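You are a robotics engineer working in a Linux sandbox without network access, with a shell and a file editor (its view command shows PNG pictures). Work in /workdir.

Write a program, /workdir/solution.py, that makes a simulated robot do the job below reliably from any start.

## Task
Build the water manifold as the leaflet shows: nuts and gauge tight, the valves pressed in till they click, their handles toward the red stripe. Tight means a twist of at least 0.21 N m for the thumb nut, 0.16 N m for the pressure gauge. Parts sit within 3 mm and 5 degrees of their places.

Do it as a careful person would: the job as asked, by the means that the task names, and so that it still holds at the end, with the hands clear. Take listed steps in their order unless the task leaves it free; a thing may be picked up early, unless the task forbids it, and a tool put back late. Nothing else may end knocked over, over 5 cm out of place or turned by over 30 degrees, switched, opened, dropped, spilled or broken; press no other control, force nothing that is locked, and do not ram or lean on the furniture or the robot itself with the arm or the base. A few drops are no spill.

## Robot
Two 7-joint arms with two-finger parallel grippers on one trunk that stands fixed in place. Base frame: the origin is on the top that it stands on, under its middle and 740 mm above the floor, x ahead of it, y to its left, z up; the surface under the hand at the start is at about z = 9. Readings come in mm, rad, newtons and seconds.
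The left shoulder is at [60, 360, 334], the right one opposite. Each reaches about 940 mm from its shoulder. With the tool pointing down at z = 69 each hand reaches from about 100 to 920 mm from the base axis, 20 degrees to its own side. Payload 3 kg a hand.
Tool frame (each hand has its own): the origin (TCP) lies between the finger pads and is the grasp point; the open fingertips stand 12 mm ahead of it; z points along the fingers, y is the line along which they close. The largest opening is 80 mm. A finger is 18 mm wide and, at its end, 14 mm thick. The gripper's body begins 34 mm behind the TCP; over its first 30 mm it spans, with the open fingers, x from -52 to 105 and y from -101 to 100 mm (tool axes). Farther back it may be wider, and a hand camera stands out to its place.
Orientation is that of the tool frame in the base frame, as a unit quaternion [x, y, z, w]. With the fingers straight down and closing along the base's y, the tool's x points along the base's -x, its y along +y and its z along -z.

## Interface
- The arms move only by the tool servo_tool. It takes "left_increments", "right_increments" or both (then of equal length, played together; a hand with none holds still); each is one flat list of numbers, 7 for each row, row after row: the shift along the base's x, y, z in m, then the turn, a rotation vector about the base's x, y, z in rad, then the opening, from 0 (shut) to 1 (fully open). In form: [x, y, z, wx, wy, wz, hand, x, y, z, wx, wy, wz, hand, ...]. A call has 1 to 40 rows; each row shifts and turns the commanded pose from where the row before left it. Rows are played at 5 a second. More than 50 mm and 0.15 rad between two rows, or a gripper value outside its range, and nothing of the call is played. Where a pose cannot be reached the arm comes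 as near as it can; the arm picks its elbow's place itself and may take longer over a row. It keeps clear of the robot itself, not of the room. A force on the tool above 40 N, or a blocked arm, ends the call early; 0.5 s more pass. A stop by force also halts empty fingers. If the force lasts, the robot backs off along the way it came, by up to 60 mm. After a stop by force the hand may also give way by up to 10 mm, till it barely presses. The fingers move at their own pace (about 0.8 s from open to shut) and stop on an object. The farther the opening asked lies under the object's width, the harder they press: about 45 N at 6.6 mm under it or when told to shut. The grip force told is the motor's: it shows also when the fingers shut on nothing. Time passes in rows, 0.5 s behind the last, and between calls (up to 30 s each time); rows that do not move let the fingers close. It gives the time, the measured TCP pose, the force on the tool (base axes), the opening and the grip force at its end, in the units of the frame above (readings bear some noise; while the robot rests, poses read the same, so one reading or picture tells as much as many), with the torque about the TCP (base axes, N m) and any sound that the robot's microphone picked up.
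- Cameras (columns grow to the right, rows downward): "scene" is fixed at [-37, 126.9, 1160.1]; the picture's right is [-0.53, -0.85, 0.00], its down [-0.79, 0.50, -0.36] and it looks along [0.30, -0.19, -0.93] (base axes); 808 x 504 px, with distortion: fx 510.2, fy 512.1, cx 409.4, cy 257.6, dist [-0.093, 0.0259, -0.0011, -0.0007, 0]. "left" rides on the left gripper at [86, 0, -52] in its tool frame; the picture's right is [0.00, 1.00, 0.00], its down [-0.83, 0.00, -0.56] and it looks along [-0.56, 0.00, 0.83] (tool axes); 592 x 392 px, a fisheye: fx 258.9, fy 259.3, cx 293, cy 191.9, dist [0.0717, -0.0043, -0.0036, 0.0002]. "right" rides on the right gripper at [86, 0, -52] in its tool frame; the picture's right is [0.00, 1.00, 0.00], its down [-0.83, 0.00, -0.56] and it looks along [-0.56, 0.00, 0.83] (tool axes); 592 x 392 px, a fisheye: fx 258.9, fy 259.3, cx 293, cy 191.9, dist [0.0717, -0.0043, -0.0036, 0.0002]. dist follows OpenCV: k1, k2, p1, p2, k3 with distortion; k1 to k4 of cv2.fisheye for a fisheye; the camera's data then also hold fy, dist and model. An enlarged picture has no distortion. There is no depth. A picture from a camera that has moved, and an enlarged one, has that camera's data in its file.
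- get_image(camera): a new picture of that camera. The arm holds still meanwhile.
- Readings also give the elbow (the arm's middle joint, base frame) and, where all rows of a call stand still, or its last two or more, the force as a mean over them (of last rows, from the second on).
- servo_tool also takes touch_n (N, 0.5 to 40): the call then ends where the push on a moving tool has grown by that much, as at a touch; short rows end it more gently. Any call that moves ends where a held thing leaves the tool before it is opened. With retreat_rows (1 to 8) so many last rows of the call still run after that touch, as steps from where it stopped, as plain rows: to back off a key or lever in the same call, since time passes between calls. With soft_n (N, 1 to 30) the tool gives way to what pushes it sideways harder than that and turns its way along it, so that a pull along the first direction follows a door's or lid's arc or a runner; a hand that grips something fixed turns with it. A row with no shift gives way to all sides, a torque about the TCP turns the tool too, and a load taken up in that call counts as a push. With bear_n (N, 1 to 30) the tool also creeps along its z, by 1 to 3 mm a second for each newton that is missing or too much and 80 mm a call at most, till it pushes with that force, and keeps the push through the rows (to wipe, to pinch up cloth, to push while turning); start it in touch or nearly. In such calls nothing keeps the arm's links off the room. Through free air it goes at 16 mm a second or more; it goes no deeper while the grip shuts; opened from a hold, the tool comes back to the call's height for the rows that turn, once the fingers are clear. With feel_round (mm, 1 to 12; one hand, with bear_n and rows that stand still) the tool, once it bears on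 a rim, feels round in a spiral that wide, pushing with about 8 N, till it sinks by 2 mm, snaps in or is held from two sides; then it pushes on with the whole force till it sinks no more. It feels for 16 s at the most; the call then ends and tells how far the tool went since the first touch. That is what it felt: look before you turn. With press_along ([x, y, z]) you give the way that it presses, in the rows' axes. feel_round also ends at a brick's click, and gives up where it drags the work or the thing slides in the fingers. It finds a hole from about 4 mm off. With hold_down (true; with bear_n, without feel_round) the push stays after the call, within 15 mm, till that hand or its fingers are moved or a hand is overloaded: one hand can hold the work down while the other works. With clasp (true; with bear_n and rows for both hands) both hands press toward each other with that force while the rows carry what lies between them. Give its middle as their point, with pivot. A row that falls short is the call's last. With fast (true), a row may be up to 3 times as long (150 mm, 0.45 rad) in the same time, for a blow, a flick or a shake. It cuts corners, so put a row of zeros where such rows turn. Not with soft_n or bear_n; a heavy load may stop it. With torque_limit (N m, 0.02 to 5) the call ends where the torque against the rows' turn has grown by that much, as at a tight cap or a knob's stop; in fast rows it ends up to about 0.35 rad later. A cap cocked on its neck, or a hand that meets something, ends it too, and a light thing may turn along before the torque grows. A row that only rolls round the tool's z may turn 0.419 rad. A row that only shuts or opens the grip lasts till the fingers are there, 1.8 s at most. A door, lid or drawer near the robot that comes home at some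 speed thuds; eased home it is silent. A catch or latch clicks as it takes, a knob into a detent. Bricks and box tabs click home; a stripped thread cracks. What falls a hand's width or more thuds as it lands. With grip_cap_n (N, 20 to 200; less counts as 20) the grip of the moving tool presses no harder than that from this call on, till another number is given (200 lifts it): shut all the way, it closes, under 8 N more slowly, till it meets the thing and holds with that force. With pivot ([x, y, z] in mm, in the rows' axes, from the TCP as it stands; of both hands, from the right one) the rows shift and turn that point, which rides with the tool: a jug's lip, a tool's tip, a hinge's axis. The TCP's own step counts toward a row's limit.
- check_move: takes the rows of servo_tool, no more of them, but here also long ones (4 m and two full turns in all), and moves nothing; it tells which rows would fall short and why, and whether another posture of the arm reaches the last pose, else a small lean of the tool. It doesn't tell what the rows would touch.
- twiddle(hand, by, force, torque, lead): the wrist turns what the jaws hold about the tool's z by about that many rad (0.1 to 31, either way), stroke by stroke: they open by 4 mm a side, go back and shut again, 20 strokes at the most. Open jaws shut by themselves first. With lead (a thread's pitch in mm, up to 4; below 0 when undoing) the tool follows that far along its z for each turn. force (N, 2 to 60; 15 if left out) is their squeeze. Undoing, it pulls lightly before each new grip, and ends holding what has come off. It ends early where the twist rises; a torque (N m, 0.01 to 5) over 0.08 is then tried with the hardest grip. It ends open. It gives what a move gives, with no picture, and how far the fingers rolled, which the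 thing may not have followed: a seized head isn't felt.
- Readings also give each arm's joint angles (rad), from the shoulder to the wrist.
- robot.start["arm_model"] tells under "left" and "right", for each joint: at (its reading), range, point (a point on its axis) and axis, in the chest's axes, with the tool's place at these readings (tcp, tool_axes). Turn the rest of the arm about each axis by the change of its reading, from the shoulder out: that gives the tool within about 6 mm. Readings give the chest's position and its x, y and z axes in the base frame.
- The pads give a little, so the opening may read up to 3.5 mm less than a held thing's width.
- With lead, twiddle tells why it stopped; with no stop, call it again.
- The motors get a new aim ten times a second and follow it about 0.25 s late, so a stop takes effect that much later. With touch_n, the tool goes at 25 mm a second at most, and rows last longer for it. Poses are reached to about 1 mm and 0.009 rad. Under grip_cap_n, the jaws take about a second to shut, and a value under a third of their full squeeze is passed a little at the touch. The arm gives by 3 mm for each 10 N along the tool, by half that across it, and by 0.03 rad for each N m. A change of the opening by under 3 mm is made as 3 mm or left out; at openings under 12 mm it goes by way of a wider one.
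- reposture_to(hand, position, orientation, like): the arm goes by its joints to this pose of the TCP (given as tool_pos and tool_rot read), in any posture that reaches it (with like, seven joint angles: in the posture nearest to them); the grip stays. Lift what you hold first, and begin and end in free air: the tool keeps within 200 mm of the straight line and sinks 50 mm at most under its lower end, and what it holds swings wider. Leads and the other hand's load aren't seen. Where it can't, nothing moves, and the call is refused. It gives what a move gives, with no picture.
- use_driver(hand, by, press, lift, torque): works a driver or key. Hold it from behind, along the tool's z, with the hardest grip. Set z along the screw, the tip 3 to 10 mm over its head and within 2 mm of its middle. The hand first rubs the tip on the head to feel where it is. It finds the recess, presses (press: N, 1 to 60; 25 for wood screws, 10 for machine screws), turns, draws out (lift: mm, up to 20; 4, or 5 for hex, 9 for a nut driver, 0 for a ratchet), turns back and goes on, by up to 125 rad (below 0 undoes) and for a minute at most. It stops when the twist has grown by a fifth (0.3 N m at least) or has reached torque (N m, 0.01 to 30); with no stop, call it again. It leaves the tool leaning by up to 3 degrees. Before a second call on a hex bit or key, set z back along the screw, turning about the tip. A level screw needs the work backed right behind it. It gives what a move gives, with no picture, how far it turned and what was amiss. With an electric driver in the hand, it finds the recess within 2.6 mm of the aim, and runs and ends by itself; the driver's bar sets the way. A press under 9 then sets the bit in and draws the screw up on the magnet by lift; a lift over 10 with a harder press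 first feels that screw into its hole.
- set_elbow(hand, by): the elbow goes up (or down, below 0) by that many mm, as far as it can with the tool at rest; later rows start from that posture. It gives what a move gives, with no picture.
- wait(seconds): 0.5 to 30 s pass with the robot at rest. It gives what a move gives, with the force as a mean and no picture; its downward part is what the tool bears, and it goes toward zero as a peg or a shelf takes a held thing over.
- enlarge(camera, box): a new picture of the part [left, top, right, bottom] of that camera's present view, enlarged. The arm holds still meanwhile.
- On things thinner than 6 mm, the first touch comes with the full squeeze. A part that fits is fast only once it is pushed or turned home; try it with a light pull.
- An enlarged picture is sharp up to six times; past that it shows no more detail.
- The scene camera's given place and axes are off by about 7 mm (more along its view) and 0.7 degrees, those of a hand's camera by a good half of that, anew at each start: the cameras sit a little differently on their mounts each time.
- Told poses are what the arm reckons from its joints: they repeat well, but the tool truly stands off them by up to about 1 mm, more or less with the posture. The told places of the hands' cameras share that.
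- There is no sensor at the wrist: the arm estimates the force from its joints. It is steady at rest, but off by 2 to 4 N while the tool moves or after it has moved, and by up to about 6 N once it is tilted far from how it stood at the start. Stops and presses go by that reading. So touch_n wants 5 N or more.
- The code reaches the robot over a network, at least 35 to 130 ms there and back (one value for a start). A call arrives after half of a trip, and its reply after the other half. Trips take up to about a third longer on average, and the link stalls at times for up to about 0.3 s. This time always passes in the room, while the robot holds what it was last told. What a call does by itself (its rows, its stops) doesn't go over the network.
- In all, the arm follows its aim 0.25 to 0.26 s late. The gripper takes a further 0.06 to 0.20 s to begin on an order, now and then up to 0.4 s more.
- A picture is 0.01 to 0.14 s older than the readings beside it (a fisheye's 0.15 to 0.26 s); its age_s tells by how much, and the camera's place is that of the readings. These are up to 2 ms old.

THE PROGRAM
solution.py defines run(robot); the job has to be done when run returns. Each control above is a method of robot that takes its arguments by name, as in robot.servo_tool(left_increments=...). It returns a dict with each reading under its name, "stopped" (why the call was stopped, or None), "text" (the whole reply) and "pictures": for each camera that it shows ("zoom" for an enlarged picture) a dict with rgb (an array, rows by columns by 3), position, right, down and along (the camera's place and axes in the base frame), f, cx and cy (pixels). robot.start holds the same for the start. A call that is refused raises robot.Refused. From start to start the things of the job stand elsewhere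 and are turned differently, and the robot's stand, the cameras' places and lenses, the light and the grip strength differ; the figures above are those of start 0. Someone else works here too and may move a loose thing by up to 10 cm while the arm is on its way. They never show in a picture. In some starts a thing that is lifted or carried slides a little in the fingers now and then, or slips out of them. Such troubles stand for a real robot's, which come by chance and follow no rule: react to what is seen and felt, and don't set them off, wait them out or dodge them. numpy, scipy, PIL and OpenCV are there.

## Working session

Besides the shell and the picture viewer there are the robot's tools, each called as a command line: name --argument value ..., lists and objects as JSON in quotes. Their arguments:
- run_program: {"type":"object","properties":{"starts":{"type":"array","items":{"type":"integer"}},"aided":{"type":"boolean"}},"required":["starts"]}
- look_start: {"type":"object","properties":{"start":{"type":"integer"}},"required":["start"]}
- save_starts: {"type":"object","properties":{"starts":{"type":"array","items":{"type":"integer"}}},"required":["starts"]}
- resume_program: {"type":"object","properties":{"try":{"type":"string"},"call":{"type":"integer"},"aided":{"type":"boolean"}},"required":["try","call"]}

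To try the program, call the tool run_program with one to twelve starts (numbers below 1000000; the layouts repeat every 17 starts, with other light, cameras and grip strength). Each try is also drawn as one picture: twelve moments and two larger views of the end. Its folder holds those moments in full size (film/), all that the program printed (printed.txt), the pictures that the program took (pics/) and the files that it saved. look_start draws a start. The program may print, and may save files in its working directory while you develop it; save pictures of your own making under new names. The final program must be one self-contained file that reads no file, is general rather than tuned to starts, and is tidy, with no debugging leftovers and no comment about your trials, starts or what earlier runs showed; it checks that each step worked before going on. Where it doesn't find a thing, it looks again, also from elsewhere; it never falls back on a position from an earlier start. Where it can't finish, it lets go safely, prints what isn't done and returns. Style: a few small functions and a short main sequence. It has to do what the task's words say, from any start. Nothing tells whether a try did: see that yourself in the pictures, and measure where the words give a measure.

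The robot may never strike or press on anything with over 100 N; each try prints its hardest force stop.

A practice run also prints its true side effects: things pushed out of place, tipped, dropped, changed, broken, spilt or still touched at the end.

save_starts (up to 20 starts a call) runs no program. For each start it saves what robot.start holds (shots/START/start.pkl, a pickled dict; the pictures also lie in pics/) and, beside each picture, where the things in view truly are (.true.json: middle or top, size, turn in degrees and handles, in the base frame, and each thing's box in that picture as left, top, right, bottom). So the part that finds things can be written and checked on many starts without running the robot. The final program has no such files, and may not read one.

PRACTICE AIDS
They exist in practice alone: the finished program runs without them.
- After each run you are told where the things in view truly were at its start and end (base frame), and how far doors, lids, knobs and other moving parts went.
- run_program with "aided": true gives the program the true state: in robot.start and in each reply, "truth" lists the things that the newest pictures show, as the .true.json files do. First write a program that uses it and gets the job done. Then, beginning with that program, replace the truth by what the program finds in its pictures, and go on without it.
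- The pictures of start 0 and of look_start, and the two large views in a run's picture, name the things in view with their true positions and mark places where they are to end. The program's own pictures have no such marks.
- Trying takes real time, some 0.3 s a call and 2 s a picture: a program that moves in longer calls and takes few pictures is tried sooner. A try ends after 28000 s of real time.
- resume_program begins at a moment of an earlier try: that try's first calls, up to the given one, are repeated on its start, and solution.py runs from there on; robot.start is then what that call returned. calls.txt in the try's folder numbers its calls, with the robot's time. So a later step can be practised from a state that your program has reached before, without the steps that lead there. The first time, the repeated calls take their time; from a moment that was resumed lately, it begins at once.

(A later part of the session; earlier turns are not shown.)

```bash
cd /workdir && ls src runs | tail -40 && wc -l src/*.py
```

```text
030_start82
030_start83
030_start84
030_start85
030_start86
030_start87
030_start88
030_start90
030_start92
030_start94
030_start96
030_start97
031_start96
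032_start97
033_start97
034_start101
034_start103
034_start105
034_start107
034_start110
034_start111
034_start113
034_start114
034_start94
034_start96
034_start98
034_start99

src:
arm.py
find.py
geom.py
kin.py
main.py
move.py
plan.py
see.py
shapes.py
view.py
work.py
  118 src/arm.py
  166 src/find.py
  118 src/geom.py
   98 src/kin.py
  203 src/main.py
  168 src/move.py
  191 src/plan.py
  149 src/see.py
   82 src/shapes.py
  102 src/view.py
  246 src/work.py
 1641 total
```

```bash
cd /workdir && cat src/main.py src/work.py
```

```text
# ---------------------------------------------------------------- putting parts in

PITCH = 1.5
SEATED = np.diag([.3, .3, .3, .05, .05, 1])
LOOKS_SEATED = np.array([3.5, 2.6, 0.045])


@dataclasses.dataclass
class Step:
    """One part to put in: its seat on its base, how high over it the part enters and rests, and what makes it fast."""
    name: str
    base: str
    seat: np.ndarray
    enters: float
    rests: float = 0
    fasten: object = None


def back_out(arm, why):
    """Lift the held part off its place and tell the trouble."""
    arm.slide(arm.load.kind.hover @ arm.T, touch_n=15)
    raise Trouble(f"the {arm.load.kind.name} {why}")


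def aim(cell, arm, base, seat):
    """See the held part and its place in the same picture; the tool's pose with the part seated."""
    view = measure_hold(cell, arm)
    if not arm.sure:
        back_out(arm, "has slid in the fingers")
    others = [thing for thing in cell.things() if thing[1] is not base.T] + [(arm.load.kind.shape, arm.T @ inv(arm.hold))]
    place, fits = base.kind.fit([view], base.T, others, np.diag([.1, .1, .02, .002, .002, .005]), (3, 2, 1.2))
    note("aim", (place @ seat - base.T @ seat)[:3, 3], "q %.2f" % fits)
    return place @ seat @ arm.hold


def put_in(cell, arm, base, step):
    """Bring the held part over its place and lower it till it rests there; the tool's pose with the part seated."""
    kind = arm.load.kind
    _, (k,), (q,) = placings(cell, arm, arm.load, base.T @ step.seat @ kind.turns, arm.hold[None], [arm.gap])
    seat = step.seat @ kind.turns[k]
    travel(cell, arm, q)
    for height in (step.enters + 10, step.enters + 3):
        seated = aim(cell, arm, base, seat)
        arm.slide(shift(z=height) @ seated, 4, touch_n=8)
    arm.slide(shift(z=step.rests - 3) @ seated, 2, touch_n=6)
    note("left", (arm.T - seated)[:3, 3])
    if (arm.T - seated)[2, 3] > step.rests + 2.5:
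        arm.play((0, 0, 0), (0, 0, 0), 3, bear_n=8, feel_round=3, press_along=[0, 0, -1])
        note("left after feeling", (arm.T - seated)[:3, 3])
    if (arm.T - seated)[2, 3] > step.rests + 2.5 or arm.gap < arm.width - 4:
        back_out(arm, "does not go in")
    return seated


def swivel(arm, angle, **guards):
    """Turn the held part about its own upright axis, as far as the wrist allows."""
    limits = arm.q[6] - np.array([arm.chain.low[6] + 0.1, arm.chain.high[6] - 0.1])
    angle = np.clip(angle, *sorted(limits * (arm.chain.axis[6] @ arm.chain.tool[:3, 2])))
    offset = (arm.T @ inv(arm.hold) - arm.T)[:3, 3] * [1, 1, 0]
    arm.play((0, 0, 0), Z * angle / 22, 22, pivot=offset.tolist(), **guards)


def catch_thread(arm):
    """Turn the part under a light push, see by a pull that it has caught, and centre the open hand on it."""
    axis = (arm.T @ inv(arm.hold))[:3, 3]
    swivel(arm, -2.4, bear_n=6, torque_limit=0.2)
    started = arm.T
    reply = arm.slide(shift(z=6) @ started, 0.6, touch_n=9)
    note("pull", reply["stopped"], (arm.T - started)[:3, 3])
    if (arm.T - started)[2, 3] > 3:
        back_out(arm, "has not caught its thread")
    arm.slide(started, 1, touch_n=6)
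    arm.grip(arm.width + 8)
    arm.slide(pose((*axis[:2], arm.T[2, 3]), Z * heading(arm.T[:3, 1])) @ spin(Z, -np.pi / 2) @ DOWN, 1, touch_n=8)


def screw(torque, arm, seated):
    """Turn the part down on its thread till it is tight."""
    catch_thread(arm)
    for _ in range(6):
        if (left := (arm.T - seated)[2, 3]) > -4.5:
            reply = arm.call("twiddle", hand=arm.name, by=float(np.clip(4.5 * left, 8, 28)), lead=0.9 * PITCH, torque=torque)
            note("left", (arm.T - seated)[:3, 3])
            if "twist" in (reply["stopped"] or ""):
                return True
    return False


def press(arm, seated):
    """Push the part home till it clicks, and ease the push."""
    for force in (30, 37):
        beyond = shift(z=-force / 2) @ seated
        if not arm.load.clicked and not arm.slide(beyond, 1, touch_n=force)["stopped"]:
            arm.play((arm.T - beyond)[:3, 3] / 5, (0, 0, 0), 5)
        note("left", (arm.T - seated)[:3, 3], arm.read("contact_force"))
    return arm.load.clicked or (arm.T - seated)[2, 3] < 3


def square_up(part, goals):
    """Take a part to stand upright over the nearest goal, and square unless it is plainly turned; that goal and turn."""
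    goal = min(goals, key=lambda goal: apart(goal, part.T)[1])
    off = inv(goal) @ part.T
    turn = heading(off[:3, 0]) if off[0, 0] < 0.95 else 0
    part.T = goal @ pose(Z * max(0, off[2, 3]), Z * turn)
    return goal, turn


def make_fast(arm, step, seated):
    """Fasten the held part where it needs that, and let go of it."""
    arm.load.fast = not step.fasten or step.fasten(arm, seated)
    arm.load.step = step
    let_go(arm, TIGHT + 1)


def grip_again(cell, part, goals):
    """Grip a part that stands in its place, turn it square and fasten it anew."""
    step, (goal, turn), part.tries = part.step, square_up(part, goals), part.tries + 1
    arm, k = approach(cell, [way for way in pickings(cell, part, goals) if part.kind.grasps[way[1], 2, 2] < -0.96])
    note("again", part.kind.name, arm.name, arm.opening, part.kind.grasps[k][:3, 3], part.kind.grasps[k][:3, 2], turn)
    grasp(arm, part, k)
    if turn:
        swivel(arm, -turn, touch_n=20)
    make_fast(arm, step, pose(goal[:3, 3], (arm.T @ inv(arm.hold))[:3, :3]) @ arm.hold)


def deviation(cell, part, goals):
    """How far pictures from two sides show the part aside of its goal, above it (mm) and turned (rad), even half round."""
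    kind, (goal, _) = part.kind, square_up(part, goals)
    cell.arms[0].rest()
    views = [cell.look(arm) for arm in cell.arms if norm(arm.T[:3, 3] - part.middle) < 130]
    views = look_about(cell, part.middle, 180 + kind.radius / 2, *views)
    mask_known(views, [])
    fits = [kind.fit(views, part.T @ spin(Z, yaw), cell.things(part), SEATED, (5, 3, 2, 1.2))
            for yaw in ((0, np.pi) if len(goals) == 1 else (0,))]
    part.T, quality = max(fits, key=lambda found: found[1] + kind.share(views, found[0]))
    note("sits", part.kind.name, (part.T - goal)[:3, 3], np.degrees(rotvec(part.T @ inv(goal))), "q %.2f" % quality, err(cell, part.kind, part.T))
    off = (part.T - goal)[:3, 3]
    return np.array([norm(off[:2]), off[2], apart(part.T, goal)[1]] if quality > 0.35 else [np.inf] * 3)


def install(cell, step):
    """Put a part in unless one stands there, and see that it is fast and sits; if it doesn't, mend that and tell the trouble."""
    kind = kinds()[step.name]
    base = next((part for part in cell.parts if part.kind.name == step.base), cell.plate)
    goals = base.T @ step.seat @ kind.turns
    if not any(part.step is step for part in cell.parts):
        arm = fetch(cell, kind, goals)
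        make_fast(arm, step, put_in(cell, arm, base, step))
    part = next(part for part in cell.parts if part.step is step)
    off = deviation(cell, part, goals)
    if not part.fast or (off > LOOKS_SEATED * (1 + min(part.doubts, 3) / 5)).any():
        part.doubts += 1
        if step.fasten and (part.fast or off.max() < 12):
            grip_again(cell, part, goals)
        else:
            part.step = None
        raise Trouble(f"the {kind.name} did not sit in its place")


STEPS = [Step("blue bar", "plate", shift(45, 0, 26.2), 18), Step("red bar", "plate", shift(-45, 0, 26.2), 18),
         *(Step("strap", "plate", shift(0, y, 47.2), 24) for y in STUDS),
         *(Step("nut", "plate", shift(0, y, 64), 16, 8, functools.partial(screw, 0.33)) for y in STUDS),
         Step("gauge", "blue bar", shift(0, GAUGE_PORT, 37.8), 8, 4.5, functools.partial(screw, 0.27)),
         *(Step(f"{colour} valve", f"{colour} bar", pose((0, y, 30.8), Z * np.pi), 15, 7, press)
           for colour in ("blue", "red") for y in PORTS)]


def persist(cell, action, *arguments):
    """Try an action till it works, fifteen times at most."""
    for arm in cell.arms:
        arm.chain.shunned.clear()
    for attempt in range(15):
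        try:
            return action(cell, *arguments)
        except Trouble as trouble:
            print(f"Trouble: {trouble}")
            note("TROUBLE", trouble)
            with contextlib.suppress(Trouble):
                recover(cell, keep=attempt % 3 < 2)
    raise Trouble("given up")


def run(robot):
    cell, todo = Cell(robot), list(STEPS)
    cell.start = robot.start
    with contextlib.suppress(Trouble):
        survey(cell)
        seek_missing(cell, cell.plate.T[:3, 3])
        while todo:
            save(cell, "s%d" % (13 - len(todo)))
            persist(cell, install, todo[0])
            todo.pop(0)
    for arm in cell.arms:
        with contextlib.suppress(Trouble):
            recover(cell, keep=False)
        with contextlib.suppress(Trouble):
            if arm.load:
                set_down(arm)
            park(cell, arm, [cell.other(arm).q])
    print("Not done: " + ", ".join(step.name for step in todo) if todo else "The manifold is built.")
    final(cell)


# ---------------------------------------------------------------- taking parts

HELD, SLIPPED = [.04, .04, .04, .01, .03, .02], [1, .04, 1, .01, 1, .02]


def look_about(cell, place, distance, *views):
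    """Pictures of a place from two sides, with those that there are already."""
    def from_aside(_, ways):
        return 6 * (1 - ways[:, 2]) + sum(25 * np.maximum(0, ways @ unit(view.T[:3, 3] - place) - 0.8) for view in views)

    while len(views) < 2:
        views += (cell.look(go_look(cell, cell.arms, place, distance, (0.1, 0.4, 0.65, 0.9), from_aside)),)
    return views


def seek_missing(cell, place):
    """Seek the parts whose place is not known: about a place, then on the whole bench."""
    if any(part.T is None for part in cell.parts):
        with contextlib.suppress(Trouble):
            find_parts(cell, look_about(cell, place * [1, 1, 0], 330), place, (220, 220))
    if any(part.T is None for part in cell.parts):
        find_parts(cell, overview(cell, cell.rng.uniform(-70, 70, 2)), apply(cell.plate.T, (40, 0, 0)), (400, 740))


def inspect(cell, part):
    """Look at a part from two sides and learn how it, and what lies about it, stands now; whether it is still there."""
    middle = part.middle
    views = look_about(cell, middle, 210 + part.kind.radius / 2)
    for other in cell.parts:
        if other.T is not None and not other.step and norm(other.middle - middle) < 150 + other.kind.radius:
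            mask_known(views, cell.things(other))
            if other is part or other.kind.match(views, other.T[None])[1] > 0.8:
                other.T = search(other.kind, views, cell.things(other), apply(other.T, [other.kind.heart]), other.T)
    find_parts(cell, views, middle, (140, 140))
    return part.T is not None and norm(part.middle - middle) < 40


def choose(cell, kind):
    """The part of a kind to take next, freshly seen; one that lies on the plate comes first."""
    def rank(part):
        return (np.abs(apply(inv(cell.plate.T), part.middle)[:2]) > (103, 190)).any(), part.tries // 2

    for _ in range(3):
        place = cell.plate.middle
        if loose := [part for part in cell.parts if part.kind is kind and not part.step and part.T is not None]:
            part = min(loose, key=rank)
            place = part.middle
            if inspect(cell, part):
                return part
        seek_missing(cell, place)
    raise Trouble(f"no {kind.name} is to be seen")


def close_up(cell, arm, kind, T):
    arm.rest()
    return cell.look(arm, apply(T, kind.corners))


def grasp(arm, part, k):
    """From before a grasp: go in, close the fingers and see that they hold the part."""
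    before, opening, goal, width = arm.T, arm.opening, part.T @ part.kind.grasps[k], part.kind.widths[k]
    if not arm.slide(goal @ shift(z=-BACK / 3), touch_n=8)["stopped"]:
        arm.slide(goal, touch_n=8)
    if apart(arm.T, goal)[0] < 3.5:
        arm.grip(0)
        if -4.5 < arm.gap - width < 4:
            arm.load, arm.width, arm.sure, part.step, part.tries = part, arm.gap, False, None, 0
            arm.hold = part.kind.grasps[k] @ pose((inv(goal) @ arm.T)[:3, 3] * [1, 0, 1])
            return
        arm.grip(opening)
    part.missed.append(goal)
    arm.slide(before, touch_n=15)
    raise Trouble(f"the {part.kind.name} was not where the fingers went")


def measure_hold(cell, arm, *views):
    """See how the part lies between the fingers, where it may have slid or tipped; the picture of that."""
    def fit(hold, shares, reaches):
        T, quality = kind.fit(views, arm.T @ inv(hold), cell.things(), slack_along(arm.T, shares), reaches)
        return inv(T) @ arm.T, quality

    def score(found):
        return found[1] - 0.15 - np.dot(apart(found[0], arm.hold), (0.004, 0.3))

    arm.rest()
    if arm.gap < arm.width - 4:
        raise Trouble(f"the {arm.load.kind.name} has slipped out")
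    kind, views = arm.load.kind, [cell.look(arm), *views]
    hold, quality = fit(arm.hold, HELD, (5, 3, 2, 1.2))
    note("hold", kind.name, (inv(hold) - inv(arm.hold))[:3, 3], np.degrees(rotvec(inv(hold) @ arm.hold)), "q %.2f" % quality, err(cell, kind, arm.T @ inv(hold)))
    if quality < 0.58:
        slid = [fit(arm.hold @ inv(pose((x, 0, z), Y * tip)), SLIPPED, (8, 3))
                for x in (-9, 0, 9) for z in (-4, 5, 14) for tip in np.linspace(-0.45, 0.45, 5)]
        best = max((fit(each, SLIPPED, (3, 2, 1.2)) for each, _ in sorted(slid, key=score)[-4:]), key=score)
        note("slid?", (inv(best[0]) - inv(arm.hold))[:3, 3], np.degrees(rotvec(inv(best[0]) @ arm.hold)), "q %.2f score %.2f" % (best[1], score(best)), err(cell, kind, arm.T @ inv(best[0])))
        hold = best[0] if score(best) > quality else hold
    arm.sure = len(views) > 1 or (arm.sure or quality > 0.45) and not has_slid(arm.hold, hold)
    arm.hold = hold
    return views[0]


def has_slid(before, hold):
    return np.greater(apart(before, hold), (4, 0.06)).any()


def drag_clear(cell, part):
    """Slide a part out of a tight spot, with the shut fingertips on top of it."""
    def drag(arm, way, q):
        note("drag", part.kind.name, arm.name, part.middle, way)
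        arm.grip(0)
        travel(cell, arm, q)
        arm.check_reach(-BACK * Z)
        arm.slide(shift(z=-BACK - 20) @ arm.T, 3, touch_n=6)
        arm.play(way / 30, (0, 0, 0), 30, bear_n=7, press_along=[0, 0, -1])
        arm.slide(shift(z=BACK) @ arm.T, 8)
        part.T = pose(way) @ part.T

    first_that_works(drag, draggings(cell, part)[:15])


def approach(cell, options):
    """Bring an opened hand before the first of the grasps that it can get to; the arm and that grasp."""
    def go(arm, k, opening, q):
        arm.grip(opening)
        travel(cell, arm, q)
        arm.check_reach(BACK * arm.T[:3, 2])

    return first_that_works(go, options[:12])[:2]


def pick_up(cell, kind, goals):
    """Take up a loose part of a kind in a way that leads to one of the goals."""
    part = choose(cell, kind)
    part.tries += 1
    if part.tries % 4 == 0 or not (options := pickings(cell, part, goals)):
        drag_clear(cell, part)
        raise Trouble(f"the {kind.name} lay in a tight spot")
    arm, k = approach(cell, options)
    note("pick", kind.name, arm.name, arm.opening, kind.grasps[k][:3, 3], kind.grasps[k][:3, 2], (part.T @ kind.grasps[k])[:3, 2])
    view, slack = close_up(cell, arm, kind, part.T), LEVEL.copy()
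    slack[:3, :3] = np.eye(3) - 0.98 * np.outer(*[unit(part.middle - view.T[:3, 3])] * 2)
    T, quality = kind.fit([view], part.T, cell.things(part), slack)
    note("last look", (T - part.T)[:3, 3], np.degrees(rotvec(T @ inv(part.T))), "q %.2f" % quality, err(cell, kind, T))
    if quality < max(0.35, 0.76 - 0.12 * part.tries):
        raise Trouble(f"the {kind.name} seems to have been moved")
    part.T = T
    grasp(arm, part, k)
    if arm.slide(shift(z=15) @ arm.T, touch_n=15)["stopped"] and arm.gap > arm.width - 4:
        let_go(arm, TIGHT)
        raise Trouble(f"the {kind.name} is stuck")
    arm.slide(shift(z=kind.radius / 2) @ arm.T @ shift(z=-BACK * 0.7), 8, touch_n=20)
    measure_hold(cell, arm)


def present(cell, giver, costs):
    """Bring the other hand before one of the cheapest grasps, and see the hold with both cameras; that grasp and its picture."""
    def meet(k, q_giver, q_taker):
        note("meet", kind.widths[k], kind.grasps[k][:3, 3], kind.grasps[k][:3, 2], giver.chain.forward(q_giver[None])[0][0][:3, 2:].T)
        taker.grip(kind.widths[k] + SPARE)
        travel(cell, giver, q_giver)
        swing_to(cell, taker, q_taker)

    kind, taker = giver.load.kind, cell.other(giver)
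    costs = costs + kind.beside(giver.hold, round(giver.gap) + 1)
    options = [(k, *meeting(cell, giver, kind.grasps[k])) for k in np.argsort(costs)[:4] if costs[k] < np.inf]
    options.sort(key=lambda option: costs[option[0]] + option[1])
    k, _, _ = first_that_works(meet, [(k, *postures) for k, cost, *postures in options if cost < 60])
    view = close_up(cell, taker, kind, giver.T @ inv(giver.hold))
    measure_hold(cell, giver, view)
    return k, view


def hand_over(cell, giver, goals):
    """Pass the part to the other hand, which takes it by a grasp that leads to a goal, unless it has slid meanwhile."""
    part, kind, taker, before = giver.load, giver.load.kind, cell.other(giver), giver.hold
    k, view = present(cell, giver, prospects(cell, part, goals)[taker])
    if has_slid(before, giver.hold) or kind.beside(giver.hold, round(giver.gap) - 4)[k] == np.inf:
        return
    T = giver.T @ inv(giver.hold)
    part.T, quality = kind.fit([view], T, [], FREE * 0.03)
    note("taker sees", (inv(T) @ part.T)[:3, 3], np.degrees(rotvec(inv(T) @ part.T)), "q %.2f" % quality, err(cell, kind, part.T))
    grasp(taker, part, k)
    clear = giver.T @ shift(z=-BACK)
    let_go(giver, SPARE)
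    if apart(giver.T, clear)[0] > 10:
        taker.slide(pose((giver.T - clear)[:3, 3]) @ taker.T, touch_n=10)
    measure_hold(cell, taker)


def fetch(cell, kind, goals):
    """Get a part of a kind into a hand that can put it at one of the goals; that arm."""
    if not any(arm.load for arm in cell.arms):
        pick_up(cell, kind, goals)
    for _ in range(6):
        arm = max(cell.arms, key=lambda arm: bool(arm.load))
        if placings(cell, arm, arm.load, goals, arm.hold[None], [arm.gap])[0][0] > 30:
            hand_over(cell, arm, goals)
        elif arm.sure:
            return arm
        else:
            present(cell, arm, kind.costs)
    raise Trouble(f"the {kind.name} cannot be brought to its place")


def let_go(arm, spare):
    """Open the fingers and draw back."""
    arm.load.T, arm.load = arm.T @ inv(arm.hold), None
    arm.grip(max(arm.width + spare, arm.gap))
    arm.slide(arm.T @ shift(z=-BACK), 10)


def over_free_spot(cell, arm):
    """Bring what the hand holds over a free spot of the bench."""
    kind, spots = arm.load.kind, grid(cell.plate.T[:3, 3], (180, 540), 60).reshape(-1, 3)
    poses = shift(z=2) @ rest_poses(kind, spots)[::3]
    room = gaps(kind.shape, poses, cell.things()[1:])
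    poses, room = poses[room > 10], room[room > 10]
    fits = gaps(hand_shape(round(arm.gap) + SPARE, BACK), poses @ arm.hold, cell.things(), 12) > 1
    some = cell.rng.permutation(np.flatnonzero(fits))[:250]
    tools = poses[some] @ arm.hold
    q, cost = reach_costs(cell, arm, tools, kind.hover @ tools)
    best = np.argsort(cost + norm(tools[:, :2, 3] - (400, 0), axis=1) / 100 - room[some] / 5)[:5]
    first_that_works(travel, [(cell, arm, q[k]) for k in best if cost[k] < np.inf])


def set_down(arm):
    """Lower what the hand holds till it rests, and let go."""
    arm.slide(shift(z=-5 - apply(arm.T @ inv(arm.hold), arm.load.kind.corners)[:, 2].min()) @ arm.T, 3, touch_n=6)
    let_go(arm, SPARE)


def recover(cell, keep):
    """After trouble: seek a part that has left the fingers, and keep or lay down one that has not."""
    for arm in cell.arms:
        if arm.load:
            arm.grip(0)
            if arm.gap < 3:
                arm.load.T, arm.load = None, None
                arm.slide(shift(z=BACK) @ arm.T, 8, touch_n=15)
                arm.grip(80)
                seek_missing(cell, arm.T[:3, 3])
            elif arm.gap < arm.width - 4 or not keep:
                over_free_spot(cell, arm)
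                set_down(arm)
```

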